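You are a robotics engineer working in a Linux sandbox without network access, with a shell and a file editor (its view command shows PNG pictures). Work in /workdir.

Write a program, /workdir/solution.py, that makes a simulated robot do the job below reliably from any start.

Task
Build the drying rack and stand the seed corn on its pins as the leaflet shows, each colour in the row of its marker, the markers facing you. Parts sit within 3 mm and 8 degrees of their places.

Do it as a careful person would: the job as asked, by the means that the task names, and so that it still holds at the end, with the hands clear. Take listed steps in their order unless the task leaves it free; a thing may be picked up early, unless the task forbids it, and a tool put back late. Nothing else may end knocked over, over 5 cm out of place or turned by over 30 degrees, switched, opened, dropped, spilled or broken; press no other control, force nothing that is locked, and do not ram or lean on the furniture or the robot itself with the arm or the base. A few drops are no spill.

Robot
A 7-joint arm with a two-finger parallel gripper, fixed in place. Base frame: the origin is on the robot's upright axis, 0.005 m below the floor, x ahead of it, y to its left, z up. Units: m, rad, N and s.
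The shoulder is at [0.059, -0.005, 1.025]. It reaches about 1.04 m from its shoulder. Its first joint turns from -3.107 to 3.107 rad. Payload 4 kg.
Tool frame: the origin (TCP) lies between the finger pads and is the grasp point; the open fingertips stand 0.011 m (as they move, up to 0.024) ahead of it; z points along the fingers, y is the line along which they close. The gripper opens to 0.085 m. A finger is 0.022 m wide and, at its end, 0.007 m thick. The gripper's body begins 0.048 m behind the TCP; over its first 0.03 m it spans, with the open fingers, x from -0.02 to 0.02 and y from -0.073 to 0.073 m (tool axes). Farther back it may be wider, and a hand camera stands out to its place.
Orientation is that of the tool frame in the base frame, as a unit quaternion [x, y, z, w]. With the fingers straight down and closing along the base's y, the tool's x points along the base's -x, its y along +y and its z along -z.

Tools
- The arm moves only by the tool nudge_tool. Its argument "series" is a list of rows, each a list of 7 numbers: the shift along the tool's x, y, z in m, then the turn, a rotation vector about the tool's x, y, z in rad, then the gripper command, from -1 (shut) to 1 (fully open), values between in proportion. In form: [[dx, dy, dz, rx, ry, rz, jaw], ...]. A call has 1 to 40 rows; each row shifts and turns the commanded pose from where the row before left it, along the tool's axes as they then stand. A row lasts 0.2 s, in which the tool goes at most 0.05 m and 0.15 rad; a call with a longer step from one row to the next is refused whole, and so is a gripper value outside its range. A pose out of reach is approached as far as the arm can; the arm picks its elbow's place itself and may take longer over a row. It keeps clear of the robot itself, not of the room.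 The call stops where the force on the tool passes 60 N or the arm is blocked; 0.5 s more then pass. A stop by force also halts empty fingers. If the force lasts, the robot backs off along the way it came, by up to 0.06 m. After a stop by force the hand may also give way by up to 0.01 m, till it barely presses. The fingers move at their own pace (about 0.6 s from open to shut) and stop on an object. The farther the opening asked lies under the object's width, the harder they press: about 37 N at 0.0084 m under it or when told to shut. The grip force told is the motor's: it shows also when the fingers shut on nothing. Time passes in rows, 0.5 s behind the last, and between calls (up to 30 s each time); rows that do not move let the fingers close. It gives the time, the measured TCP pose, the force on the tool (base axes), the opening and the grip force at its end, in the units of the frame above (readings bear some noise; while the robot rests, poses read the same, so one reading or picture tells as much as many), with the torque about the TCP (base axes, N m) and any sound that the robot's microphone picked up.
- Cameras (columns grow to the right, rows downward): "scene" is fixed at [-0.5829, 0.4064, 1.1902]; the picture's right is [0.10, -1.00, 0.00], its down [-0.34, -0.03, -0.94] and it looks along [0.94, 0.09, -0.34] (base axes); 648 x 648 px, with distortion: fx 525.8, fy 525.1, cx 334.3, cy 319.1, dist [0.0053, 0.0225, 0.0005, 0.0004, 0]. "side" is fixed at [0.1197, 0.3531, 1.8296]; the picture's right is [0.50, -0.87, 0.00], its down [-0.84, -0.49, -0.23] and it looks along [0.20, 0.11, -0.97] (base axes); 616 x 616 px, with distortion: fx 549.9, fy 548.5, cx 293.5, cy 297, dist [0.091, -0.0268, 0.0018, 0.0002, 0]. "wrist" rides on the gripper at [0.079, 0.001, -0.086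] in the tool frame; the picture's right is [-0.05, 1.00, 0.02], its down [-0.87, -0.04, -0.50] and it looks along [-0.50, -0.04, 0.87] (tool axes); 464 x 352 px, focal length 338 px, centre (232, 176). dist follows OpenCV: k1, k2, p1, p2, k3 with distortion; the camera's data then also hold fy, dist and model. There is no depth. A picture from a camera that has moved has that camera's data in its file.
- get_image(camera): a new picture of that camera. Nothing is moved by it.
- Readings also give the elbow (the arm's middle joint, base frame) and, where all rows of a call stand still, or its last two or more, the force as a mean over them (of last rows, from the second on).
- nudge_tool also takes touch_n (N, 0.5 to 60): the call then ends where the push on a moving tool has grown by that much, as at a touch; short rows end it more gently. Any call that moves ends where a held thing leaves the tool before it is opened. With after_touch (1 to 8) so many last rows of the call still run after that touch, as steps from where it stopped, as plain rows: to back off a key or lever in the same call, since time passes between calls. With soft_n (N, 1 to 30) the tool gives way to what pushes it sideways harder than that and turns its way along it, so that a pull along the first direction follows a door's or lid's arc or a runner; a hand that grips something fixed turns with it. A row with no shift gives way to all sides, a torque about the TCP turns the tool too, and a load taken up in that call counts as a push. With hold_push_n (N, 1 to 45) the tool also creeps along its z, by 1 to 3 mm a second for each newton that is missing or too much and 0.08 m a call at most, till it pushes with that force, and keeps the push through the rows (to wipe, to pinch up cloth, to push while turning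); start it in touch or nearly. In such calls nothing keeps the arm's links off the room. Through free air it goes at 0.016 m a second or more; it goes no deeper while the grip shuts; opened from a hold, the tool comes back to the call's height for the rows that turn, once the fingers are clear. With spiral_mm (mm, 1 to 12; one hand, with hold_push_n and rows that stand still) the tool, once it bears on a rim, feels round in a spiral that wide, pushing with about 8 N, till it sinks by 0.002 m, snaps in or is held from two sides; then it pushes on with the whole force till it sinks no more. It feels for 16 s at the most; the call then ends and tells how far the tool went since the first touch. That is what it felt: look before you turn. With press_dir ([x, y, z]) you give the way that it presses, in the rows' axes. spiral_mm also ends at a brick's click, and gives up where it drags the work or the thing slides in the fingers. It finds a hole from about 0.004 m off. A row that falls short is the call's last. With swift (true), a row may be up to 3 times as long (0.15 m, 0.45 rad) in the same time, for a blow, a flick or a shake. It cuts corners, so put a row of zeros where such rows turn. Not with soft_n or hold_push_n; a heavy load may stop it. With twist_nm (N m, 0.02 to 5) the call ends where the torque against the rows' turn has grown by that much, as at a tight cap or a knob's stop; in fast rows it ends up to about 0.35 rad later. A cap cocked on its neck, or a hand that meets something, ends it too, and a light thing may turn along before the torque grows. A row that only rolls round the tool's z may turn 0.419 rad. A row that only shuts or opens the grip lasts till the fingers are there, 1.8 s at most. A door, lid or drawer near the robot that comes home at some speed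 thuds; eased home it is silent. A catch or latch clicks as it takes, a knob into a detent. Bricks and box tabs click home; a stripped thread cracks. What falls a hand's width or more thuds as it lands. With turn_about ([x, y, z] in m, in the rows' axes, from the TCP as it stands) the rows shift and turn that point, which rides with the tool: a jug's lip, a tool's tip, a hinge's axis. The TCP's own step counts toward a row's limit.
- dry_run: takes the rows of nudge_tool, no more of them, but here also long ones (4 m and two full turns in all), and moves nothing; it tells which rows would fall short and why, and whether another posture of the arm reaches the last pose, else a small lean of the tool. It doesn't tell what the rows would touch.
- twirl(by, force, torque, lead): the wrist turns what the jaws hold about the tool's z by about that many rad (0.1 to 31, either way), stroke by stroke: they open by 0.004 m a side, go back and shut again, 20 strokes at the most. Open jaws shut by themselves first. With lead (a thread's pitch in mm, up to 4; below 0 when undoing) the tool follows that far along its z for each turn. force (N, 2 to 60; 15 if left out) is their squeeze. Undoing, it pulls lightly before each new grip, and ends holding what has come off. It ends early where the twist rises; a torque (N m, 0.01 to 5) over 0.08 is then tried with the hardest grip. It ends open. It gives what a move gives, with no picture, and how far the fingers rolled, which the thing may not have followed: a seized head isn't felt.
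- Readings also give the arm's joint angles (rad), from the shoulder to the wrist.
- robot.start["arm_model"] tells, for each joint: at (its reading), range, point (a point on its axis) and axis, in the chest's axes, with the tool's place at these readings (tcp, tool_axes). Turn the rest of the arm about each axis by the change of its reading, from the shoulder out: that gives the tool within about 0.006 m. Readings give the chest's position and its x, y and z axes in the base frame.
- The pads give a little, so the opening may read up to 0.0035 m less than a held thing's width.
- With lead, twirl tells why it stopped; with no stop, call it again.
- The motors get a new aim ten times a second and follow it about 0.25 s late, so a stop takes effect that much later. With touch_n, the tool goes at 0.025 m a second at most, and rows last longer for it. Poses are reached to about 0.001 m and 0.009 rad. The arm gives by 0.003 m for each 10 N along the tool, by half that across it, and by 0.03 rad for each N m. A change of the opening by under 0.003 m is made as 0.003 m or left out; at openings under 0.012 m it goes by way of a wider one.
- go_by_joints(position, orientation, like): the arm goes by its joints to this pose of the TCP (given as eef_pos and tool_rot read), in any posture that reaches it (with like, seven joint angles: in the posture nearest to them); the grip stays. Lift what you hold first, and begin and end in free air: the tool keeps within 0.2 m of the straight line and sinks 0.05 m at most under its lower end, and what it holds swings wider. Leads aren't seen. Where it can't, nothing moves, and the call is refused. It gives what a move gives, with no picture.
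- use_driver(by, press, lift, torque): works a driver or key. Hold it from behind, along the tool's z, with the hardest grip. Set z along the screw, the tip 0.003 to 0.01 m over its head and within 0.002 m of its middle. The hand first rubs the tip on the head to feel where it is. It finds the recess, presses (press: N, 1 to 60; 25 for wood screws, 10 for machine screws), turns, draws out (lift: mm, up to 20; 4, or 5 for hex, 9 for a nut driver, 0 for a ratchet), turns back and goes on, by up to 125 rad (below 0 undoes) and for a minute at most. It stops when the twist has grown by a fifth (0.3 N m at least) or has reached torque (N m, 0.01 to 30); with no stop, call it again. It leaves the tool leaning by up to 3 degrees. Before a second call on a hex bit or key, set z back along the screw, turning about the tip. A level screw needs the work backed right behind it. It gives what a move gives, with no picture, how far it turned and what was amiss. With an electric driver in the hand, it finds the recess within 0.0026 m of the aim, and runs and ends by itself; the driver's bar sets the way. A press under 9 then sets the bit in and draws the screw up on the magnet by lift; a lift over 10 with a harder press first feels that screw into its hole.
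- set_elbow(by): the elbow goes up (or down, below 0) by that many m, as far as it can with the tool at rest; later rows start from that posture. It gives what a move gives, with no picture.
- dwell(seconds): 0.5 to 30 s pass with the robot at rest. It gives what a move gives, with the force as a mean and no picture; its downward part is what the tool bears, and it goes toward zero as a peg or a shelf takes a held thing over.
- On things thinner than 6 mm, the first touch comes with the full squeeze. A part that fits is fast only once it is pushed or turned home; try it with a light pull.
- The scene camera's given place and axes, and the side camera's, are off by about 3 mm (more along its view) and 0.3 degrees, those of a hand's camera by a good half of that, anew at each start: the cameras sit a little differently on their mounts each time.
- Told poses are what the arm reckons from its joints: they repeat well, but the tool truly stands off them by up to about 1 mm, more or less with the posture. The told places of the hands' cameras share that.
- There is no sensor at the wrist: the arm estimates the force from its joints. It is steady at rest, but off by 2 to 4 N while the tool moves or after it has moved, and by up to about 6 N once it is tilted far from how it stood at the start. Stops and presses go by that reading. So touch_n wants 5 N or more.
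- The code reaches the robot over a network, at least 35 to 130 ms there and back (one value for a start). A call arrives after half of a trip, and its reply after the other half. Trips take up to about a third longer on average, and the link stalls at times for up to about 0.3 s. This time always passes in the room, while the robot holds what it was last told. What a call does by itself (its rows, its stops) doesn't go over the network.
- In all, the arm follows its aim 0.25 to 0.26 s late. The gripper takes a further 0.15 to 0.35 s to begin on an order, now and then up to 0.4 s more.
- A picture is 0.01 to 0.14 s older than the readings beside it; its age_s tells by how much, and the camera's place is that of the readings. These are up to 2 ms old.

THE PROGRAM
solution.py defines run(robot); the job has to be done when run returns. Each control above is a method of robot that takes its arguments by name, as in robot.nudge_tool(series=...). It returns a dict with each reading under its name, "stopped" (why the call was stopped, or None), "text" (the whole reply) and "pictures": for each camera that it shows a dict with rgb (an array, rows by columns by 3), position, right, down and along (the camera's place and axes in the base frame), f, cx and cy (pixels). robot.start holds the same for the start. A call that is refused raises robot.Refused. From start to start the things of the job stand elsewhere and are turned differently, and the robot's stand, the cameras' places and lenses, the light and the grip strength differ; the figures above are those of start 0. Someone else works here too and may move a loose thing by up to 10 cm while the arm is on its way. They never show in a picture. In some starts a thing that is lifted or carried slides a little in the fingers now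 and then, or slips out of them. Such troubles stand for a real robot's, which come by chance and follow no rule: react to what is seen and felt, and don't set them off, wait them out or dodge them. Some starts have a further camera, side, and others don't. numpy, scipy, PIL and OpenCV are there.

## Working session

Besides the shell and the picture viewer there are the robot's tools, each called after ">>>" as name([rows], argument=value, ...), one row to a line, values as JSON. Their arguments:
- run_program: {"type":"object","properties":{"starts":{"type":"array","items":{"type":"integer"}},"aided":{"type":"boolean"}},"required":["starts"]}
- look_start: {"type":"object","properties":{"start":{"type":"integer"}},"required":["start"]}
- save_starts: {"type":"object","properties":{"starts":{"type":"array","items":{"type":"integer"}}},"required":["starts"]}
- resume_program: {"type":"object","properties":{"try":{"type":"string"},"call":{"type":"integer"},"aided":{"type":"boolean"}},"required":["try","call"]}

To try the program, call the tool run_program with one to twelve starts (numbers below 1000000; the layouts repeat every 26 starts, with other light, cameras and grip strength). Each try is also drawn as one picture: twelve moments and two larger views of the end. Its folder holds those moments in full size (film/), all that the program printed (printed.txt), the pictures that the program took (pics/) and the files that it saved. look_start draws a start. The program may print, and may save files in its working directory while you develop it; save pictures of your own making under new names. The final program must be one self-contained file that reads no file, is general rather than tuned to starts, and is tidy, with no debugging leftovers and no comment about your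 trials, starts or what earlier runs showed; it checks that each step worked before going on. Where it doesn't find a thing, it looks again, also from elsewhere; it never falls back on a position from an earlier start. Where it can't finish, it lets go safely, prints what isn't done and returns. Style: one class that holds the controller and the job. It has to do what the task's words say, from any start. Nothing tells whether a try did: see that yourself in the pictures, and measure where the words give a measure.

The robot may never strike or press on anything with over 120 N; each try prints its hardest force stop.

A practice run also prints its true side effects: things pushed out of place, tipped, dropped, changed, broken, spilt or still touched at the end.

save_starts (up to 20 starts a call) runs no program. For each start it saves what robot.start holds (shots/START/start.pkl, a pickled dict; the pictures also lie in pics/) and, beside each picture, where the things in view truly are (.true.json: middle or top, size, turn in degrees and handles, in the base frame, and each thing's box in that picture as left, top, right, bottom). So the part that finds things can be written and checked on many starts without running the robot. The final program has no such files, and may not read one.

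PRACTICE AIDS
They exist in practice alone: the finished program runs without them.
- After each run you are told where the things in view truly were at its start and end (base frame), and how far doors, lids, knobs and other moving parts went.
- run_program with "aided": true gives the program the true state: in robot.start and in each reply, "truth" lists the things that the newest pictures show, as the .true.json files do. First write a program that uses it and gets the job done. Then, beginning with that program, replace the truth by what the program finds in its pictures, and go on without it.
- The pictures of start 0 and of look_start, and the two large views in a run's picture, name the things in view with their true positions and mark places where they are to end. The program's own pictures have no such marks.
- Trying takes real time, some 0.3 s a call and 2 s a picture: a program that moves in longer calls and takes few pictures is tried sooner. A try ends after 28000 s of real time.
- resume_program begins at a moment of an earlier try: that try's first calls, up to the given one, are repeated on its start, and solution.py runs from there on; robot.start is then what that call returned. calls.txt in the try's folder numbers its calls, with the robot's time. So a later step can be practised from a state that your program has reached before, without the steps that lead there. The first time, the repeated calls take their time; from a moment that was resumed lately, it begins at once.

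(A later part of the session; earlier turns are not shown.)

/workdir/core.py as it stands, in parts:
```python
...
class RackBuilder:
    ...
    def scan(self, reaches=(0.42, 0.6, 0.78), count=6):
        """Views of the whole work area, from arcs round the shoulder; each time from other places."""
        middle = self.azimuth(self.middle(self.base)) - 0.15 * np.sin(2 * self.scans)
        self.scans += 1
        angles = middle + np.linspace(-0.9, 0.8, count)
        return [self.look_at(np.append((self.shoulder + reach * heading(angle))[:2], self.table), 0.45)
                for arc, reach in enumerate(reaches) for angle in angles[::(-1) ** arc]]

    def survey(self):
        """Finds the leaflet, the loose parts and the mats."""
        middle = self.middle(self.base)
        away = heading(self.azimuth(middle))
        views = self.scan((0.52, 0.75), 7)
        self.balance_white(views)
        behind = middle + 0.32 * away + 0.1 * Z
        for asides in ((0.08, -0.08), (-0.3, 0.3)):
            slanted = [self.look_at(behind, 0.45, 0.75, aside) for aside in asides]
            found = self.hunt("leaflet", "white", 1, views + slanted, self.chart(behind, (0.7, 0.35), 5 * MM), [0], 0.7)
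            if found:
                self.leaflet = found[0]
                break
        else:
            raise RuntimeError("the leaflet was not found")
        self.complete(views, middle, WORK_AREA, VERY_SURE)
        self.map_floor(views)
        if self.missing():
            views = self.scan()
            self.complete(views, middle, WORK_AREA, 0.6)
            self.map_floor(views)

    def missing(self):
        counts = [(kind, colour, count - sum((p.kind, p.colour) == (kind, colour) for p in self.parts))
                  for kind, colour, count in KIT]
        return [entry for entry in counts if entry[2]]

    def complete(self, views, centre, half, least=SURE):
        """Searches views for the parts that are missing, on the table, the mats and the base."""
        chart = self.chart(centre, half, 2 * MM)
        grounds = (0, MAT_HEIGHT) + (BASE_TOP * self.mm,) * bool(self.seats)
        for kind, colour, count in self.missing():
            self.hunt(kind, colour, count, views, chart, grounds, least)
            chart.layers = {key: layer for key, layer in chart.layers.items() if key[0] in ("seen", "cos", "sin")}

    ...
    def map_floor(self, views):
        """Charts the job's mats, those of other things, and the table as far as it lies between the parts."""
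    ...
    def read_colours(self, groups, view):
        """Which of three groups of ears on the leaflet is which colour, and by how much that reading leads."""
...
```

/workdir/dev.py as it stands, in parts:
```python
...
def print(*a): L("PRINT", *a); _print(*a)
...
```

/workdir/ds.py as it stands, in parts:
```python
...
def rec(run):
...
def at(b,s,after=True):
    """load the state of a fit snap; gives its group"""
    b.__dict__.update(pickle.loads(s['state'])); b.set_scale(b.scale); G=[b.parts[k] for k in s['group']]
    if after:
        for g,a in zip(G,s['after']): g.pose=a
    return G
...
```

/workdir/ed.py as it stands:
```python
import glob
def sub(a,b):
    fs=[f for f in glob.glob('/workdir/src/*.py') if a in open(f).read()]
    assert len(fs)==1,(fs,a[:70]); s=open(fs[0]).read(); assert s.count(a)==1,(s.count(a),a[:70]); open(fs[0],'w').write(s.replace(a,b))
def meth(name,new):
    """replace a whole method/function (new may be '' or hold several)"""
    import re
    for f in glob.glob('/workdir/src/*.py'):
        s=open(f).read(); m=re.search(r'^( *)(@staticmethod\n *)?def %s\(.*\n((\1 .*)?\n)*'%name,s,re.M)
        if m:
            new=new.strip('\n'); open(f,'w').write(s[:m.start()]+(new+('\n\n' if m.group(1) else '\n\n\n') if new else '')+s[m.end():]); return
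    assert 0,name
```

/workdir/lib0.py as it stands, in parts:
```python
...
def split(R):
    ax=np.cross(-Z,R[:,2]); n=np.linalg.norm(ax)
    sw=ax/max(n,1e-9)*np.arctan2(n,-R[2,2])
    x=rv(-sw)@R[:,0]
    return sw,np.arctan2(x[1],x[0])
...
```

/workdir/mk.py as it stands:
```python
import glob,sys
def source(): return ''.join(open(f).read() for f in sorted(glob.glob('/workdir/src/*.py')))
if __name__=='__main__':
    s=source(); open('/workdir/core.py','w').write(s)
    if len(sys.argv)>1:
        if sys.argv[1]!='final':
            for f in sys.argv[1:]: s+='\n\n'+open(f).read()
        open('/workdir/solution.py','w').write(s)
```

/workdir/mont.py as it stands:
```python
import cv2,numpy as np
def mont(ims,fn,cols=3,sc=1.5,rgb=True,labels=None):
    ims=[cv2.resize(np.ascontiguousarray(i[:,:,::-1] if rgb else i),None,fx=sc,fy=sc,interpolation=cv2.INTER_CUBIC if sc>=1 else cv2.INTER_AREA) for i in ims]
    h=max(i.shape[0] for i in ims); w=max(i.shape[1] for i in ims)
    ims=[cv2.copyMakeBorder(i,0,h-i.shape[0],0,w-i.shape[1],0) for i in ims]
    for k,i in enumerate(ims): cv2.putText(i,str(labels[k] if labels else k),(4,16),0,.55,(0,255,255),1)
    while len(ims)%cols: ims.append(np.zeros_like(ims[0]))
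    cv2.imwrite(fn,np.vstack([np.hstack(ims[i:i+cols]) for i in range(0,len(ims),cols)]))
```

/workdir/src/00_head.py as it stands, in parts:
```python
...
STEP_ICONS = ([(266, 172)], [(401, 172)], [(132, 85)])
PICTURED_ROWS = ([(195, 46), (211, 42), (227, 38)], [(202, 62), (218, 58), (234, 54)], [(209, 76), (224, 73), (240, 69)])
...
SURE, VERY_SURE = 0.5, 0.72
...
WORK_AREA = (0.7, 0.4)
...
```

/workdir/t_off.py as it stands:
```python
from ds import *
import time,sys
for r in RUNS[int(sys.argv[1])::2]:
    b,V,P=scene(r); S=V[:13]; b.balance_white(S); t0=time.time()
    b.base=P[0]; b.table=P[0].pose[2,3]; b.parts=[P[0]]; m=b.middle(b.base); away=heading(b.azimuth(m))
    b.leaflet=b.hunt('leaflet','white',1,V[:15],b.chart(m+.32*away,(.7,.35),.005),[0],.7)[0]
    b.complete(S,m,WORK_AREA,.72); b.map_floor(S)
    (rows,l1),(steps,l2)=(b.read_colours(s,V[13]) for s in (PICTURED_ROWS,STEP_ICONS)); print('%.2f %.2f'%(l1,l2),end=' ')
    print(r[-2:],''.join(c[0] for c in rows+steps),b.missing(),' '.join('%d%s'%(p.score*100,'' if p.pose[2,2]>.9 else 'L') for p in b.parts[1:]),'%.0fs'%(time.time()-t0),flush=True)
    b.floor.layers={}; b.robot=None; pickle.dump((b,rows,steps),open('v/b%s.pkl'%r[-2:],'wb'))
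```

```bash
cd /workdir && export OMP_NUM_THREADS=1 && sed -i 's/p.score\*100/b.refit(p,S)*100/' t_off.py; (python3 t_off.py 0 > v/o0 & python3 t_off.py 1 > v/o1; wait); cat v/o0 v/o1
```

```text
0.74 0.51 26 byrryb [] 92 90 87 84 91 86L 81L 85 78 77 84 83 90 89 88 88 84 84 33s
0.76 0.60 28 rybbyr [] 92 91 88 86 91 90 89 87L 83 78 85 85 90 89 89 89 88 88 29s
0.79 0.46 30 rybbyr [] 91 83 79 78 92 89 88 83 82 80 82 80 88 88 88 85 87 85 30s
0.72 0.25 32 rybbyr [] 91 88 87 80 91 90 89 84 81 78 74 74 86 85 83 80 81 77 28s
0.68 0.34 34 rybbyr [] 92 87 88L 86 90 87L 84 83 82 82 79 80 88 89 88 87 85 82 32s
0.60 0.22 36 rybbyr [] 91 75 76 78 91 89 86 79 78 75 76 73 85 83 79 79 78 80 30s
0.10 0.12 27 byrryb [('ear', 'yellow', 1), ('ear', 'blue', 2), ('side', 'wood', 1)] 91 85 84 82 88 87 84 72 85 84 82 75 78 73 34s
0.76 0.49 29 byrryb [('ear', 'yellow', 1)] 92 88 89 88 84 77 83 83 82 81 80 88 88 87 85 82 83 32s
0.82 0.46 31 rybbyr [('ear', 'yellow', 1)] 91 86 87 83 90 77 83 83 80 79 78 87 86 86 82 83 81 30s
0.60 0.48 33 byrryb [] 92 86 84 82 91 90 85 86 81 80 81 79 89 88 88 80L 87 86 31s
0.68 0.36 35 rybbyr [('ear', 'yellow', 1)] 92 84 80 79 91 72 89L 85L 84 80 80 88 88 87 80L 85 84 32s
0.68 0.44 38 rybbyr [] 92 90 89 88 90 89 89 89 83 81 84 83 90 89 88 87 85 88 31s
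```

```bash
cd /workdir && export OMP_NUM_THREADS=1 && cat > e.py <<'E'
from ed import *
sub('''        self.complete(views, middle, WORK_AREA, VERY_SURE)
        self.map_floor(views)
        if self.missing():
            views = self.scan()
            self.complete(views, middle, WORK_AREA, 0.6)
            self.map_floor(views)
''','''        for least, afresh in ((VERY_SURE, False), (0.6, False), (0.6, True)):
            if self.missing():
                views = self.scan() if afresh else views
                self.complete(views, middle, WORK_AREA, least)
                self.map_floor(views)
''')
E
python3 e.py; python3 mk.py dev.py; cat > t_leaf.py <<'E'
from ds import *
import sys
ims=[];L=[]
for r in sorted(glob.glob('runs/%s_*'%sys.argv[1])):
    if not os.path.exists(r+'/rec.pkl'): continue
    b,V,S=rec(r)
    for s in S:
        if 'read_leaflet' in s['who']:
            at(b,s); v=V[s['views'][0]]; (rows,l1),(steps,l2)=(b.read_colours(q,v) for q in (PICTURED_ROWS,STEP_ICONS))
            o='%s %d %s %.2f %.2f'%(r.split('start')[1],int(r.split('start')[1])%26,''.join(c[0] for c in rows+steps),l1,l2); print(o,end=' | '); ims.append((min(l1,l2),v.raw,o))
ims.sort(key=lambda a:a[0]); mont([a[1] for a in ims[:3]],'v/a.png',3,1.3,labels=[a[2] for a in ims[:3]])
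E
python3 t_leaf.py '01[01]'
```

```text
26 0 byrryb 0.79 0.72 | 27 1 byrryb 0.30 0.26 | 28 2 rybbyr 0.79 0.66 | 29 3 byrryb 0.92 0.75 | 30 4 rybbyr 0.89 0.59 | 31 5 rybbyr 1.01 0.71 | 32 6 rybbyr 0.85 0.51 | 34 8 rybbyr 0.78 0.53 | 35 9 rybbyr 0.84 0.57 | 36 10 rybbyr 0.69 0.41 | 37 11 byrryb 0.82 0.65 | 38 12 rybbyr 0.72 0.60 | 40 14 rybbyr 0.91 0.65 | 41 15 ybrrby 0.84 0.58 | 42 16 byrryb 0.68 0.58 | 43 17 byrryb 0.68 0.60 | 44 18 rybbyr 0.80 0.55 | 45 19 byrryb 0.80 0.68 | 46 20 rybbyr 0.75 0.54 | 47 21 byrryb 0.73 0.62 | 
```

View /workdir/v/a.png

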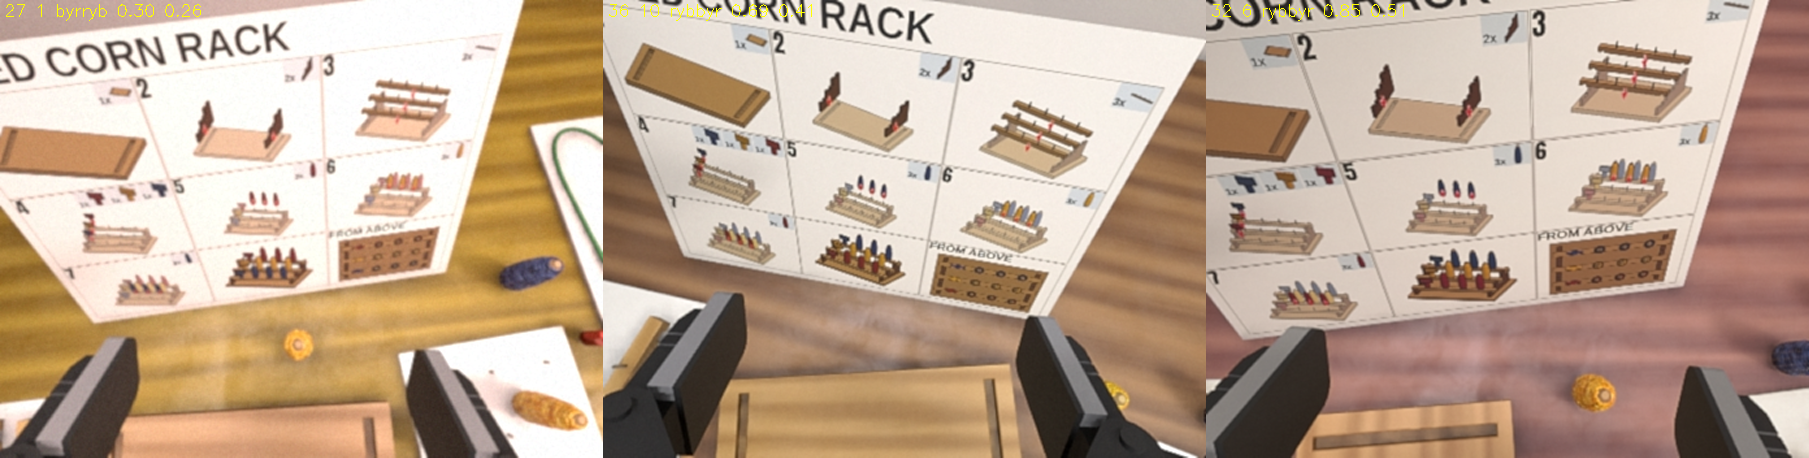

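>>> run_program(starts=[48,49,50,51,38,39,43,26,28,33,35,36], aided=true)

```text
start 48: the program ran to its end; ended at 1173 s after 694 calls; force stops 0; side effects: none; picture: runs/012_start48/film.png
truly, at the start (base frame, m): drying rack base middle [0.496, 0.287, 0.751], turned -63.0 degrees; stepped side middle [0.306, 0.634, 0.792], turned 129.0 degrees; stepped side middle [0.332, 0.602, 0.792], turned 129.0 degrees; pin rail middle [0.363, 0.563, 0.769], turned -143.0 degrees; red name marker middle [0.536, -0.041, 0.767], turned 17.0 degrees; red corn ear middle [0.79, 0.026, 0.796], turned 32.0 degrees; red corn ear middle [0.65, 0.149, 0.796], turned -2.0 degrees; red corn ear middle [0.591, -0.04, 0.796], turned -17.0 degrees; pin rail middle [0.398, 0.535, 0.769], turned -140.0 degrees; yellow name marker middle [0.565, -0.104, 0.767], turned -51.0 degrees; yellow corn ear middle [0.673, 0.278, 0.788], turned 152.0 degrees; yellow corn ear middle [0.677, 0.091, 0.796], turned 125.0 degrees; yellow corn ear middle [0.683, 0.009, 0.796], turned 74.0 degrees; pin rail middle [0.419, 0.505, 0.769], turned -142.0 degrees; blue name marker middle [0.584, 0.102, 0.774], turned -148.0 degrees; blue corn ear middle [0.767, 0.093, 0.796], turned -132.0 degrees
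truly, at the end (base frame, m): drying rack base middle [0.496, 0.287, 0.751], turned -63.0 degrees; stepped side middle [0.437, 0.405, 0.792], turned -63.0 degrees; stepped side middle [0.555, 0.171, 0.792], turned -63.0 degrees; pin rail middle [0.446, 0.262, 0.794], turned 117.0 degrees; red name marker middle [0.404, 0.346, 0.817], turned -63.0 degrees; red corn ear middle [0.487, 0.179, 0.838], turned 85.0 degrees; red corn ear middle [0.459, 0.235, 0.838], turned 36.0 degrees; red corn ear middle [0.432, 0.29, 0.838], turned 37.0 degrees; pin rail middle [0.547, 0.313, 0.841], turned 117.0 degrees; yellow name marker middle [0.455, 0.371, 0.84], turned -63.0 degrees; yellow corn ear middle [0.537, 0.204, 0.862], turned -124.0 degrees; yellow corn ear middle [0.482, 0.315, 0.862], turned 179.0 degrees; yellow corn ear middle [0.511, 0.259, 0.862], turned -112.0 degrees; pin rail middle [0.496, 0.287, 0.818], turned 117.0 degrees; blue name marker middle [0.505, 0.397, 0.864], turned 117.0 degrees; blue corn ear middle [0.589, 0.231, 0.885], turned 163.0 degrees
The rack is built and filled.

start 49: the program ran to its end; ended at 4377 s after 4113 calls; force stops 0; side effects: none; picture: runs/012_start49/film.png
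truly, at the start (base frame, m): drying rack base middle [0.253, 0.554, 0.741], turned -120.0 degrees; stepped side middle [-0.043, 0.739, 0.782], turned 142.0 degrees; stepped side middle [-0.011, 0.713, 0.782], turned 142.0 degrees; pin rail middle [0.021, 0.693, 0.759], turned -126.0 degrees; blue name marker middle [0.352, 0.3, 0.757], turned -127.0 degrees; blue corn ear middle [0.604, 0.484, 0.778], turned -21.0 degrees; blue corn ear middle [0.637, 0.354, 0.785], turned 174.0 degrees; blue corn ear middle [0.446, 0.374, 0.785], turned 129.0 degrees; pin rail middle [0.056, 0.67, 0.759], turned -129.0 degrees; yellow name marker middle [0.445, 0.273, 0.765], turned -119.0 degrees; yellow corn ear middle [0.536, 0.461, 0.785], turned -46.0 degrees; yellow corn ear middle [0.664, 0.442, 0.778], turned 93.0 degrees; yellow corn ear middle [0.538, 0.329, 0.785], turned -5.0 degrees; pin rail middle [0.088, 0.643, 0.759], turned -126.0 degrees; red name marker middle [0.587, 0.26, 0.757], turned -17.0 degrees; red corn ear middle [0.427, 0.203, 0.778], turned 154.0 degrees
truly, at the end (base frame, m): drying rack base middle [0.269, 0.526, 0.741], turned 161.0 degrees; stepped side middle [0.148, 0.568, 0.782], turned -19.0 degrees; stepped side middle [0.391, 0.483, 0.782], turned -19.0 degrees; pin rail middle [0.288, 0.578, 0.83], turned -19.0 degrees; blue name marker middle [0.165, 0.503, 0.806], turned 160.0 degrees; blue corn ear middle [0.281, 0.463, 0.827], turned 8.0 degrees; blue corn ear middle [0.267, 0.508, 0.818], turned -155.0 degrees; blue corn ear middle [0.223, 0.484, 0.827], turned -171.0 degrees; pin rail middle [0.27, 0.525, 0.807], turned 160.0 degrees; yellow name marker middle [0.184, 0.556, 0.829], turned 161.0 degrees; yellow corn ear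 middle [0.299, 0.515, 0.85], turned 88.0 degrees; yellow corn ear middle [0.356, 0.494, 0.85], turned 123.0 degrees; yellow corn ear middle [0.241, 0.536, 0.85], turned 55.0 degrees; pin rail middle [0.252, 0.473, 0.784], turned 160.0 degrees; red name marker middle [0.203, 0.608, 0.852], turned -19.0 degrees; red corn ear middle [0.316, 0.568, 0.873], turned 153.0 degrees
Trying again: no blue ear is within reach.
Trying again: no blue ear is within reach.
Trying again: no blue ear is within reach.
Trying again: no red marker is within reach.
Trying again: no red marker is within reach.
Trying again: no red marker is within reach.
Trying again: no red marker is within reach.
Trying again: the arm did not get to its goal.
Trying again: no blue ear is within reach.
Trying again: no blue ear is within reach.
Trying again: no blue ear is within reach.
Not in place: red marker, blue ear

start 50: the program ran to its end; ended at 1009 s after 637 calls; force stops 0; side effects: none; picture: runs/012_start50/film.png
truly, at the start (base frame, m): drying rack base middle [0.286, 0.447, 0.751], turned 145.0 degrees; stepped side middle [-0.028, 0.652, 0.792], turned 142.0 degrees; stepped side middle [0.004, 0.627, 0.792], turned 142.0 degrees; pin rail middle [0.038, 0.601, 0.769], turned -128.0 degrees; blue name marker middle [0.428, 0.18, 0.767], turned 141.0 degrees; blue corn ear middle [0.629, 0.401, 0.787], turned -98.0 degrees; blue corn ear middle [0.69, 0.297, 0.787], turned -159.0 degrees; blue corn ear middle [0.471, 0.312, 0.795], turned 77.0 degrees; pin rail middle [0.065, 0.582, 0.769], turned -129.0 degrees; yellow name marker middle [0.649, 0.227, 0.767], turned -42.0 degrees; yellow corn ear middle [0.467, 0.519, 0.787], turned 1.0 degrees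; yellow corn ear middle [0.563, 0.186, 0.795], turned 143.0 degrees; yellow corn ear middle [0.586, 0.27, 0.795], turned 40.0 degrees; pin rail middle [0.092, 0.543, 0.769], turned -128.0 degrees; red name marker middle [0.525, 0.133, 0.767], turned 150.0 degrees; red corn ear middle [0.681, 0.378, 0.787], turned 157.0 degrees
truly, at the end (base frame, m): drying rack base middle [0.286, 0.447, 0.751], turned 145.0 degrees; stepped side middle [0.182, 0.52, 0.792], turned -35.0 degrees; stepped side middle [0.391, 0.375, 0.792], turned -35.0 degrees; pin rail middle [0.317, 0.493, 0.839], turned 145.0 degrees; blue name marker middle [0.18, 0.454, 0.816], turned -35.0 degrees; blue corn ear middle [0.279, 0.385, 0.836], turned -31.0 degrees; blue corn ear middle [0.328, 0.351, 0.836], turned -122.0 degrees; blue corn ear middle [0.23, 0.42, 0.836], turned 129.0 degrees; pin rail middle [0.286, 0.447, 0.816], turned 145.0 degrees; yellow name marker middle [0.212, 0.498, 0.838], turned 145.0 degrees; yellow corn ear middle [0.361, 0.394, 0.859], turned 128.0 degrees; yellow corn ear middle [0.312, 0.429, 0.859], turned -91.0 degrees; yellow corn ear middle [0.261, 0.464, 0.859], turned 92.0 degrees; pin rail middle [0.254, 0.403, 0.793], turned 145.0 degrees; red name marker middle [0.243, 0.545, 0.861], turned 145.0 degrees; red corn ear middle [0.391, 0.441, 0.882], turned 119.0 degrees
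The rack is built and filled.

start 51: the program ran to its end; ended at 1109 s after 665 calls; force stops 0; side effects: none; picture: runs/012_start51/film.png
truly, at the start (base frame, m): drying rack base middle [0.364, 0.352, 0.751], turned -49.0 degrees; stepped side middle [0.134, 0.681, 0.792], turned 144.0 degrees; stepped side middle [0.167, 0.657, 0.792], turned 144.0 degrees; pin rail middle [0.208, 0.632, 0.769], turned -125.0 degrees; blue name marker middle [0.366, 0.122, 0.767], turned -167.0 degrees; blue corn ear middle [0.614, 0.193, 0.795], turned 73.0 degrees; blue corn ear middle [0.725, 0.175, 0.788], turned -104.0 degrees; blue corn ear middle [0.485, 0.142, 0.795], turned -139.0 degrees; pin rail middle [0.239, 0.618, 0.769], turned -126.0 degrees; yellow name marker middle [0.669, 0.113, 0.774], turned 1.0 degrees; yellow corn ear middle [0.568, 0.232, 0.795], turned -158.0 degrees; yellow corn ear middle [0.447, 0.004, 0.788], turned -88.0 degrees; yellow corn ear middle [0.608, 0.081, 0.795], turned -56.0 degrees; pin rail middle [0.266, 0.584, 0.769], turned -126.0 degrees; red name marker middle [0.493, -0.06, 0.767], turned -4.0 degrees; red corn ear middle [0.411, 0.058, 0.788], turned -121.0 degrees
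truly, at the end (base frame, m): drying rack base middle [0.365, 0.353, 0.751], turned -49.0 degrees; stepped side middle [0.448, 0.257, 0.792], turned -49.0 degrees; stepped side middle [0.281, 0.449, 0.792], turned -49.0 degrees; pin rail middle [0.365, 0.353, 0.816], turned 131.0 degrees; blue name marker middle [0.264, 0.384, 0.816], turned 131.0 degrees; blue corn ear middle [0.343, 0.295, 0.837], turned 125.0 degrees; blue corn ear middle [0.383, 0.249, 0.837], turned -68.0 degrees; blue corn ear middle [0.304, 0.339, 0.837], turned -87.0 degrees; pin rail middle [0.406, 0.389, 0.839], turned 131.0 degrees; yellow name marker middle [0.305, 0.421, 0.838], turned -49.0 degrees; yellow corn ear middle [0.345, 0.376, 0.859], turned -106.0 degrees; yellow corn ear middle [0.423, 0.284, 0.859], turned -81.0 degrees; yellow corn ear middle [0.385, 0.33, 0.859], turned 71.0 degrees; pin rail middle [0.324, 0.317, 0.794], turned 131.0 degrees; red name marker middle [0.347, 0.456, 0.861], turned -49.0 degrees; red corn ear middle [0.465, 0.32, 0.882], turned -129.0 degrees
The rack is built and filled.

start 38: the program ran to its end; ended at 1137 s after 739 calls; force stops 0; side effects: none; picture: runs/012_start38/film.png
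truly, at the start (base frame, m): drying rack base middle [0.389, 0.358, 0.74], turned -158.0 degrees; stepped side middle [0.186, 0.737, 0.781], turned 124.0 degrees; stepped side middle [0.209, 0.703, 0.781], turned 124.0 degrees; pin rail middle [0.233, 0.678, 0.758], turned -143.0 degrees; red name marker middle [0.573, 0.137, 0.763], turned 18.0 degrees; red corn ear middle [0.653, 0.089, 0.784], turned 99.0 degrees; red corn ear middle [0.542, 0.206, 0.784], turned 159.0 degrees; red corn ear middle [0.489, 0.1, 0.784], turned 80.0 degrees; pin rail middle [0.26, 0.638, 0.758], turned -141.0 degrees; yellow name marker middle [0.446, 0.084, 0.763], turned 78.0 degrees; yellow corn ear middle [0.579, 0.245, 0.784], turned 87.0 degrees; yellow corn ear middle [0.614, 0.069, 0.784], turned 90.0 degrees; yellow corn ear middle [0.508, 0.057, 0.784], turned -54.0 degrees; pin rail middle [0.317, 0.574, 0.756], turned -166.0 degrees; blue name marker middle [0.36, 0.152, 0.756], turned 140.0 degrees; blue corn ear middle [0.748, 0.248, 0.777], turned 165.0 degrees
truly, at the end (base frame, m): drying rack base middle [0.384, 0.381, 0.74], turned 135.0 degrees; stepped side middle [0.293, 0.473, 0.781], turned -45.0 degrees; stepped side middle [0.475, 0.289, 0.781], turned -45.0 degrees; pin rail middle [0.384, 0.382, 0.806], turned 135.0 degrees; red name marker middle [0.28, 0.408, 0.805], turned -45.0 degrees; red corn ear middle [0.366, 0.321, 0.827], turned -129.0 degrees; red corn ear middle [0.409, 0.277, 0.827], turned -99.0 degrees; red corn ear middle [0.323, 0.364, 0.827], turned 137.0 degrees; pin rail middle [0.345, 0.343, 0.783], turned 135.0 degrees; yellow name marker middle [0.32, 0.447, 0.828], turned 134.0 degrees; yellow corn ear middle [0.448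, 0.316, 0.85], turned 145.0 degrees; yellow corn ear middle [0.362, 0.404, 0.85], turned 87.0 degrees; yellow corn ear middle [0.405, 0.36, 0.85], turned 93.0 degrees; pin rail middle [0.424, 0.421, 0.829], turned 135.0 degrees; blue name marker middle [0.359, 0.486, 0.851], turned 140.0 degrees; blue corn ear middle [0.488, 0.356, 0.873], turned -137.0 degrees
Trying again: the blue ear did not go home.
The rack is built and filled.

start 39: the program ran to its end; ended at 1436 s after 872 calls; force stops 0; side effects: none; picture: runs/012_start39/film.png
truly, at the start (base frame, m): drying rack base middle [0.353, 0.396, 0.757], turned -28.0 degrees; stepped side middle [0.045, 0.62, 0.797], turned 154.0 degrees; stepped side middle [0.081, 0.603, 0.797], turned 154.0 degrees; pin rail middle [0.113, 0.584, 0.775], turned -116.0 degrees; red name marker middle [0.582, 0.166, 0.78], turned 50.0 degrees; red corn ear middle [0.69, 0.201, 0.8], turned -36.0 degrees; red corn ear middle [0.48, 0.205, 0.8], turned -155.0 degrees; red corn ear middle [0.505, 0.114, 0.793], turned -136.0 degrees; pin rail middle [0.151, 0.562, 0.775], turned -117.0 degrees; yellow name marker middle [0.564, 0.066, 0.772], turned 17.0 degrees; yellow corn ear middle [0.587, 0.373, 0.793], turned 160.0 degrees; yellow corn ear middle [0.76, 0.31, 0.793], turned -112.0 degrees; yellow corn ear middle [0.735, 0.12, 0.763], turned -166.0 degrees; pin rail middle [0.194, 0.557, 0.775], turned -119.0 degrees; blue name marker middle [0.426, 0.183, 0.772], turned 69.0 degrees; blue corn ear middle [0.677, 0.268, 0.8], turned 126.0 degrees
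truly, at the end (base frame, m): drying rack base middle [0.353, 0.398, 0.757], turned -29.0 degrees; stepped side middle [0.242, 0.459, 0.797], turned -29.0 degrees; stepped side middle [0.464, 0.337, 0.797], turned -29.0 degrees; pin rail middle [0.328, 0.35, 0.799], turned 151.0 degrees; red name marker middle [0.249, 0.393, 0.821], turned -29.0 degrees; red corn ear middle [0.406, 0.307, 0.842], turned 122.0 degrees; red corn ear middle [0.354, 0.335, 0.842], turned -12.0 degrees; red corn ear middle [0.301, 0.364, 0.842], turned -69.0 degrees; pin rail middle [0.379, 0.446, 0.844], turned 151.0 degrees; yellow name marker middle [0.274, 0.441, 0.844], turned -29.0 degrees; yellow corn ear middle [0.327, 0.411, 0.864], turned -133.0 degrees; yellow corn ear middle [0.379, 0.382, 0.864], turned -59.0 degrees; yellow corn ear middle [0.432, 0.353, 0.864], turned 69.0 degrees; pin rail middle [0.353, 0.397, 0.821], turned 151.0 degrees; blue name marker middle [0.3, 0.489, 0.866], turned -93.0 degrees; blue corn ear middle [0.458, 0.402, 0.887], turned -137.0 degrees
Trying again: no blue marker is within reach.
Trying again: no blue marker is within reach.
Trying again: no blue marker is within reach.
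Trying again: no blue marker is within reach.
Not in place: blue marker

start 43: the program ran to its end; ended at 1487 s after 1003 calls; force stops 0; side effects: none; picture: runs/012_start43/film.png
truly, at the start (base frame, m): drying rack base middle [0.274, 0.485, 0.756], turned -123.0 degrees; stepped side middle [-0.092, 0.674, 0.796], turned 158.0 degrees; stepped side middle [-0.056, 0.659, 0.796], turned 158.0 degrees; pin rail middle [-0.017, 0.643, 0.774], turned -112.0 degrees; blue name marker middle [0.396, 0.271, 0.779], turned -49.0 degrees; blue corn ear middle [0.588, 0.49, 0.792], turned 125.0 degrees; blue corn ear middle [0.464, 0.333, 0.799], turned 151.0 degrees; blue corn ear middle [0.408, 0.347, 0.799], turned -89.0 degrees; pin rail middle [0.021, 0.635, 0.774], turned -112.0 degrees; yellow name marker middle [0.547, 0.162, 0.772], turned 161.0 degrees; yellow corn ear middle [0.513, 0.435, 0.799], turned 35.0 degrees; yellow corn ear middle [0.42, 0.19, 0.792], turned -45.0 degrees; yellow corn ear middle [0.527, 0.306, 0.799], turned 59.0 degrees; pin rail middle [0.056, 0.613, 0.774], turned -112.0 degrees; red name marker middle [0.447, 0.239, 0.779], turned -100.0 degrees; red corn ear middle [0.66, 0.434, 0.792], turned 170.0 degrees
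truly, at the end (base frame, m): drying rack base middle [0.27, 0.49, 0.756], turned -23.0 degrees; stepped side middle [0.156, 0.54, 0.796], turned -23.0 degrees; stepped side middle [0.385, 0.442, 0.796], turned -23.0 degrees; pin rail middle [0.271, 0.49, 0.82], turned 157.0 degrees; blue name marker middle [0.167, 0.476, 0.82], turned -152.0 degrees; blue corn ear middle [0.33, 0.406, 0.84], turned -159.0 degrees; blue corn ear middle [0.222, 0.453, 0.84], turned -149.0 degrees; blue corn ear middle [0.277, 0.429, 0.84], turned -44.0 degrees; pin rail middle [0.291, 0.54, 0.842], turned 157.0 degrees; yellow name marker middle [0.188, 0.526, 0.842], turned 157.0 degrees; yellow corn ear middle [0.298, 0.479, 0.862], turned -174.0 degrees; yellow corn ear middle [0.352, 0.455, 0.862], turned -45.0 degrees; yellow corn ear middle [0.243, 0.502, 0.862], turned 119.0 degrees; pin rail middle [0.249, 0.441, 0.798], turned 157.0 degrees; red name marker middle [0.209, 0.575, 0.864], turned 157.0 degrees; red corn ear middle [0.373, 0.505, 0.884], turned -39.0 degrees
Trying again: no blue marker is within reach.
Trying again: no blue marker is within reach.
Trying again: no blue marker is within reach.
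Trying again: no blue marker is within reach.
Not in place: blue marker

start 26: the program ran to its end; ended at 1221 s after 778 calls; force stops 0; side effects: none; picture: runs/012_start26/film.png
truly, at the start (base frame, m): drying rack base middle [0.312, 0.536, 0.753], turned -129.0 degrees; stepped side middle [0.038, 0.8, 0.795], turned 139.0 degrees; stepped side middle [0.07, 0.773, 0.795], turned 139.0 degrees; pin rail middle [0.104, 0.754, 0.772], turned -136.0 degrees; blue name marker middle [0.438, 0.328, 0.777], turned -72.0 degrees; blue corn ear middle [0.627, 0.378, 0.798], turned -32.0 degrees; blue corn ear middle [0.526, 0.16, 0.79], turned 2.0 degrees; blue corn ear middle [0.445, 0.377, 0.798], turned 4.0 degrees; pin rail middle [0.134, 0.718, 0.772], turned -131.0 degrees; yellow name marker middle [0.507, 0.311, 0.777], turned 17.0 degrees; yellow corn ear middle [0.484, 0.492, 0.76], turned 64.0 degrees; yellow corn ear middle [0.691, 0.262, 0.76], turned 169.0 degrees; yellow corn ear middle [0.49, 0.255, 0.798], turned -11.0 degrees; pin rail middle [0.174, 0.698, 0.772], turned -127.0 degrees; red name marker middle [0.597, 0.306, 0.777], turned 175.0 degrees; red corn ear middle [0.452, 0.204, 0.79], turned -19.0 degrees
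truly, at the end (base frame, m): drying rack base middle [0.31, 0.534, 0.753], turned 155.0 degrees; stepped side middle [0.192, 0.588, 0.795], turned -25.0 degrees; stepped side middle [0.427, 0.479, 0.795], turned -25.0 degrees; pin rail middle [0.287, 0.483, 0.797], turned 155.0 degrees; blue name marker middle [0.203, 0.521, 0.819], turned 157.0 degrees; blue corn ear middle [0.315, 0.469, 0.84], turned 12.0 degrees; blue corn ear middle [0.37, 0.444, 0.84], turned 137.0 degrees; blue corn ear middle [0.258, 0.496, 0.84], turned 57.0 degrees; pin rail middle [0.309, 0.534, 0.82], turned 155.0 degrees; yellow name marker middle [0.225, 0.573, 0.842], turned -25.0 degrees; yellow corn ear middle [0.337, 0.52, 0.863], turned 100.0 degrees; yellow corn ear middle [0.392, 0.495, 0.863], turned 73.0 degrees; yellow corn ear middle [0.282, 0.547, 0.863], turned 49.0 degrees; pin rail middle [0.333, 0.584, 0.843], turned 155.0 degrees; red name marker middle [0.249, 0.623, 0.865], turned 155.0 degrees; red corn ear middle [0.36, 0.571, 0.886], turned 161.0 degrees
The rack is built and filled.

start 28: the program ran to its end; ended at 1217 s after 749 calls; force stops 0; side effects: none; picture: runs/012_start28/film.png
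truly, at the start (base frame, m): drying rack base middle [0.36, 0.476, 0.758], turned 83.0 degrees; stepped side middle [0.008, 0.715, 0.798], turned 145.0 degrees; stepped side middle [0.043, 0.695, 0.798], turned 145.0 degrees; pin rail middle [0.077, 0.678, 0.776], turned -127.0 degrees; red name marker middle [0.592, 0.22, 0.781], turned 71.0 degrees; red corn ear middle [0.675, 0.349, 0.801], turned 111.0 degrees; red corn ear middle [0.547, 0.399, 0.801], turned 35.0 degrees; red corn ear middle [0.745, 0.429, 0.794], turned -145.0 degrees; pin rail middle [0.115, 0.649, 0.776], turned -125.0 degrees; yellow name marker middle [0.56, 0.165, 0.773], turned -60.0 degrees; yellow corn ear middle [0.62, 0.51, 0.794], turned 58.0 degrees; yellow corn ear middle [0.594, 0.312, 0.801], turned -88.0 degrees; yellow corn ear middle [0.662, 0.258, 0.794], turned 17.0 degrees; pin rail middle [0.144, 0.625, 0.776], turned -125.0 degrees; blue name marker middle [0.453, 0.246, 0.773], turned 12.0 degrees; blue corn ear middle [0.683, 0.526, 0.764], turned -43.0 degrees
truly, at the end (base frame, m): drying rack base middle [0.354, 0.478, 0.758], turned 149.0 degrees; stepped side middle [0.246, 0.544, 0.798], turned -31.0 degrees; stepped side middle [0.462, 0.412, 0.798], turned -31.0 degrees; pin rail middle [0.326, 0.432, 0.8], turned 149.0 degrees; red name marker middle [0.249, 0.478, 0.822], turned -31.0 degrees; red corn ear middle [0.351, 0.415, 0.842], turned -173.0 degrees; red corn ear middle [0.3, 0.448, 0.842], turned 96.0 degrees; red corn ear middle [0.402, 0.385, 0.842], turned -83.0 degrees; pin rail middle [0.354, 0.477, 0.822], turned 149.0 degrees; yellow name marker middle [0.278, 0.524, 0.844], turned 149.0 degrees; yellow corn ear middle [0.431,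 0.43, 0.865], turned 88.0 degrees; yellow corn ear middle [0.379, 0.461, 0.865], turned 48.0 degrees; yellow corn ear middle [0.329, 0.492, 0.865], turned 77.0 degrees; pin rail middle [0.383, 0.524, 0.845], turned 149.0 degrees; blue name marker middle [0.306, 0.571, 0.867], turned 151.0 degrees; blue corn ear middle [0.46, 0.478, 0.887], turned 23.0 degrees
Trying again: the rail slipped out of the fingers.
The rack is built and filled.

start 33: the program ran to its end; ended at 1298 s after 803 calls; force stops 0; side effects: none; picture: runs/012_start33/film.png
truly, at the start (base frame, m): drying rack base middle [0.469, 0.342, 0.749], turned 29.0 degrees; stepped side middle [0.327, 0.652, 0.792], turned 107.0 degrees; stepped side middle [0.34, 0.611, 0.792], turned 107.0 degrees; pin rail middle [0.353, 0.569, 0.768], turned -163.0 degrees; blue name marker middle [0.528, 0.052, 0.774], turned -122.0 degrees; blue corn ear middle [0.737, 0.062, 0.795], turned -86.0 degrees; blue corn ear middle [0.815, 0.04, 0.795], turned 80.0 degrees; blue corn ear middle [0.585, 0.105, 0.795], turned 150.0 degrees; pin rail middle [0.371, 0.536, 0.768], turned -162.0 degrees; yellow name marker middle [0.646, 0.062, 0.774], turned 103.0 degrees; yellow corn ear middle [0.667, 0.229, 0.788], turned -6.0 degrees; yellow corn ear middle [0.7, -0.065, 0.788], turned 30.0 degrees; yellow corn ear middle [0.618, -0.003, 0.795], turned -17.0 degrees; pin rail middle [0.386, 0.491, 0.768], turned -160.0 degrees; red name marker middle [0.664, -0.121, 0.749], turned -148.0 degrees; red corn ear middle [0.506, 0.009, 0.788], turned 150.0 degrees
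truly, at the end (base frame, m): drying rack base middle [0.453, 0.28, 0.749], turned -53.0 degrees; stepped side middle [0.373, 0.387, 0.792], turned -53.0 degrees; stepped side middle [0.534, 0.174, 0.792], turned -53.0 degrees; pin rail middle [0.453, 0.281, 0.818], turned 127.0 degrees; blue name marker middle [0.35, 0.322, 0.817], turned 126.0 degrees; blue corn ear middle [0.426, 0.221, 0.839], turned -60.0 degrees; blue corn ear middle [0.465, 0.171, 0.839], turned 120.0 degrees; blue corn ear middle [0.388, 0.272, 0.839], turned -156.0 degrees; pin rail middle [0.499, 0.315, 0.841], turned 127.0 degrees; yellow name marker middle [0.396, 0.356, 0.841], turned -53.0 degrees; yellow corn ear middle [0.51, 0.204, 0.863], turned 6.0 degrees; yellow corn ear middle [0.472, 0.255, 0.863], turned 118.0 degrees; yellow corn ear middle [0.434, 0.306, 0.863], turned 41.0 degrees; pin rail middle [0.408, 0.246, 0.794], turned 127.0 degrees; red name marker middle [0.441, 0.39, 0.865], turned 127.0 degrees; red corn ear middle [0.479, 0.341, 0.886], turned 147.0 degrees
The rack is built and filled.

start 35: the program ran to its end; ended at 220 s after 120 calls; force stops 0; side effects: none; picture: runs/012_start35/film.png
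truly, at the start (base frame, m): drying rack base middle [0.304, 0.453, 0.749], turned 59.0 degrees; stepped side middle [-0.043, 0.686, 0.792], turned 138.0 degrees; stepped side middle [-0.012, 0.658, 0.792], turned 138.0 degrees; pin rail middle [0.022, 0.641, 0.768], turned -138.0 degrees; red name marker middle [0.645, 0.157, 0.749], turned 57.0 degrees; red corn ear middle [0.653, 0.306, 0.795], turned 122.0 degrees; red corn ear middle [0.506, 0.356, 0.795], turned 37.0 degrees; red corn ear middle [0.42, 0.18, 0.787], turned -146.0 degrees; pin rail middle [0.053, 0.6, 0.768], turned -132.0 degrees; yellow name marker middle [0.474, 0.155, 0.765], turned -151.0 degrees; yellow corn ear middle [0.558, 0.484, 0.787], turned -155.0 degrees; yellow corn ear middle [0.53, 0.211, 0.795], turned 32.0 degrees; yellow corn ear middle [0.549, 0.12, 0.787], turned 75.0 degrees; pin rail middle [0.09, 0.576, 0.768], turned -128.0 degrees; blue name marker middle [0.431, 0.24, 0.773], turned 67.0 degrees; blue corn ear middle [0.572, 0.363, 0.795], turned -82.0 degrees
truly, at the end (base frame, m): drying rack base middle [0.283, 0.512, 0.749], turned 59.0 degrees; stepped side middle [-0.043, 0.686, 0.792], turned 138.0 degrees; stepped side middle [-0.012, 0.658, 0.792], turned 138.0 degrees; pin rail middle [0.022, 0.641, 0.768], turned -138.0 degrees; red name marker middle [0.645, 0.157, 0.749], turned 57.0 degrees; red corn ear middle [0.653, 0.306, 0.795], turned 122.0 degrees; red corn ear middle [0.506, 0.356, 0.795], turned 37.0 degrees; red corn ear middle [0.42, 0.18, 0.787], turned -146.0 degrees; pin rail middle [0.053, 0.6, 0.768], turned -132.0 degrees; yellow name marker middle [0.474, 0.155, 0.765], turned -151.0 degrees; yellow corn ear middle [0.558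, 0.484, 0.787], turned -155.0 degrees; yellow corn ear middle [0.53, 0.211, 0.795], turned 32.0 degrees; yellow corn ear middle [0.549, 0.12, 0.787], turned 75.0 degrees; pin rail middle [0.09, 0.576, 0.768], turned -128.0 degrees; blue name marker middle [0.431, 0.24, 0.773], turned 67.0 degrees; blue corn ear middle [0.572, 0.363, 0.795], turned -82.0 degrees
Trying again: the base is no longer where it was.
    try: main(b)
         ~~~~^^^
  File "solution.py", line 1701, in main
    def main(b): b.run()
                 ~~~~~^^
  File "solution.py", line 1593, in run
    self.face_base()
    ~~~~~~~~~~~~~~^^
  File "solution.py", line 1441, in face_base
    self.find_rack()
    ~~~~~~~~~~~~~~^^
  File "solution.py", line 1007, in find_rack
    for _, place in self.sweep(model, views, self.chart(middle, (0.35, 0.35), 3 * MM), 4):
        ^^^^^^^^
ValueError: too many values to unpack (expected 2)

start 36: the program ran to its end; ended at 1055 s after 623 calls; force stops 0; side effects: none; picture: runs/012_start36/film.png
truly, at the start (base frame, m): drying rack base middle [0.347, 0.513, 0.745], turned -30.0 degrees; stepped side middle [0.056, 0.759, 0.785], turned 135.0 degrees; stepped side middle [0.084, 0.73, 0.785], turned 135.0 degrees; pin rail middle [0.111, 0.688, 0.762], turned 32.0 degrees; red name marker middle [0.477, 0.102, 0.76], turned -170.0 degrees; red corn ear middle [0.727, 0.31, 0.781], turned 55.0 degrees; red corn ear middle [0.507, 0.364, 0.788], turned 31.0 degrees; red corn ear middle [0.503, 0.253, 0.788], turned 78.0 degrees; pin rail middle [0.037, 0.791, 0.755], turned 46.0 degrees; yellow name marker middle [0.446, 0.208, 0.768], turned 126.0 degrees; yellow corn ear middle [0.576, 0.457, 0.781], turned -16.0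 degrees; yellow corn ear middle [0.411, 0.159, 0.781], turned 99.0 degrees; yellow corn ear middle [0.613, 0.241, 0.788], turned 31.0 degrees; pin rail middle [0.168, 0.638, 0.762], turned -134.0 degrees; blue name marker middle [0.366, 0.224, 0.76], turned 78.0 degrees; blue corn ear middle [0.677, 0.358, 0.781], turned 7.0 degrees
truly, at the end (base frame, m): drying rack base middle [0.347, 0.513, 0.745], turned -30.0 degrees; stepped side middle [0.237, 0.577, 0.785], turned -30.0 degrees; stepped side middle [0.458, 0.45, 0.785], turned -30.0 degrees; pin rail middle [0.348, 0.513, 0.81], turned 150.0 degrees; red name marker middle [0.242, 0.51, 0.809], turned 150.0 degrees; red corn ear middle [0.4, 0.42, 0.83], turned 130.0 degrees; red corn ear middle [0.348, 0.45, 0.83], turned -164.0 degrees; red corn ear middle [0.295, 0.48, 0.83], turned 137.0 degrees; pin rail middle [0.375, 0.562, 0.832], turned 150.0 degrees; yellow name marker middle [0.269, 0.559, 0.832], turned -29.0 degrees; yellow corn ear middle [0.374, 0.497, 0.853], turned -1.0 degrees; yellow corn ear middle [0.427, 0.467, 0.853], turned -95.0 degrees; yellow corn ear middle [0.322, 0.527, 0.853], turned 91.0 degrees; pin rail middle [0.321, 0.465, 0.787], turned 150.0 degrees; blue name marker middle [0.296, 0.607, 0.855], turned -30.0 degrees; blue corn ear middle [0.453, 0.517, 0.875], turned 111.0 degrees
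The rack is built and filled.
```

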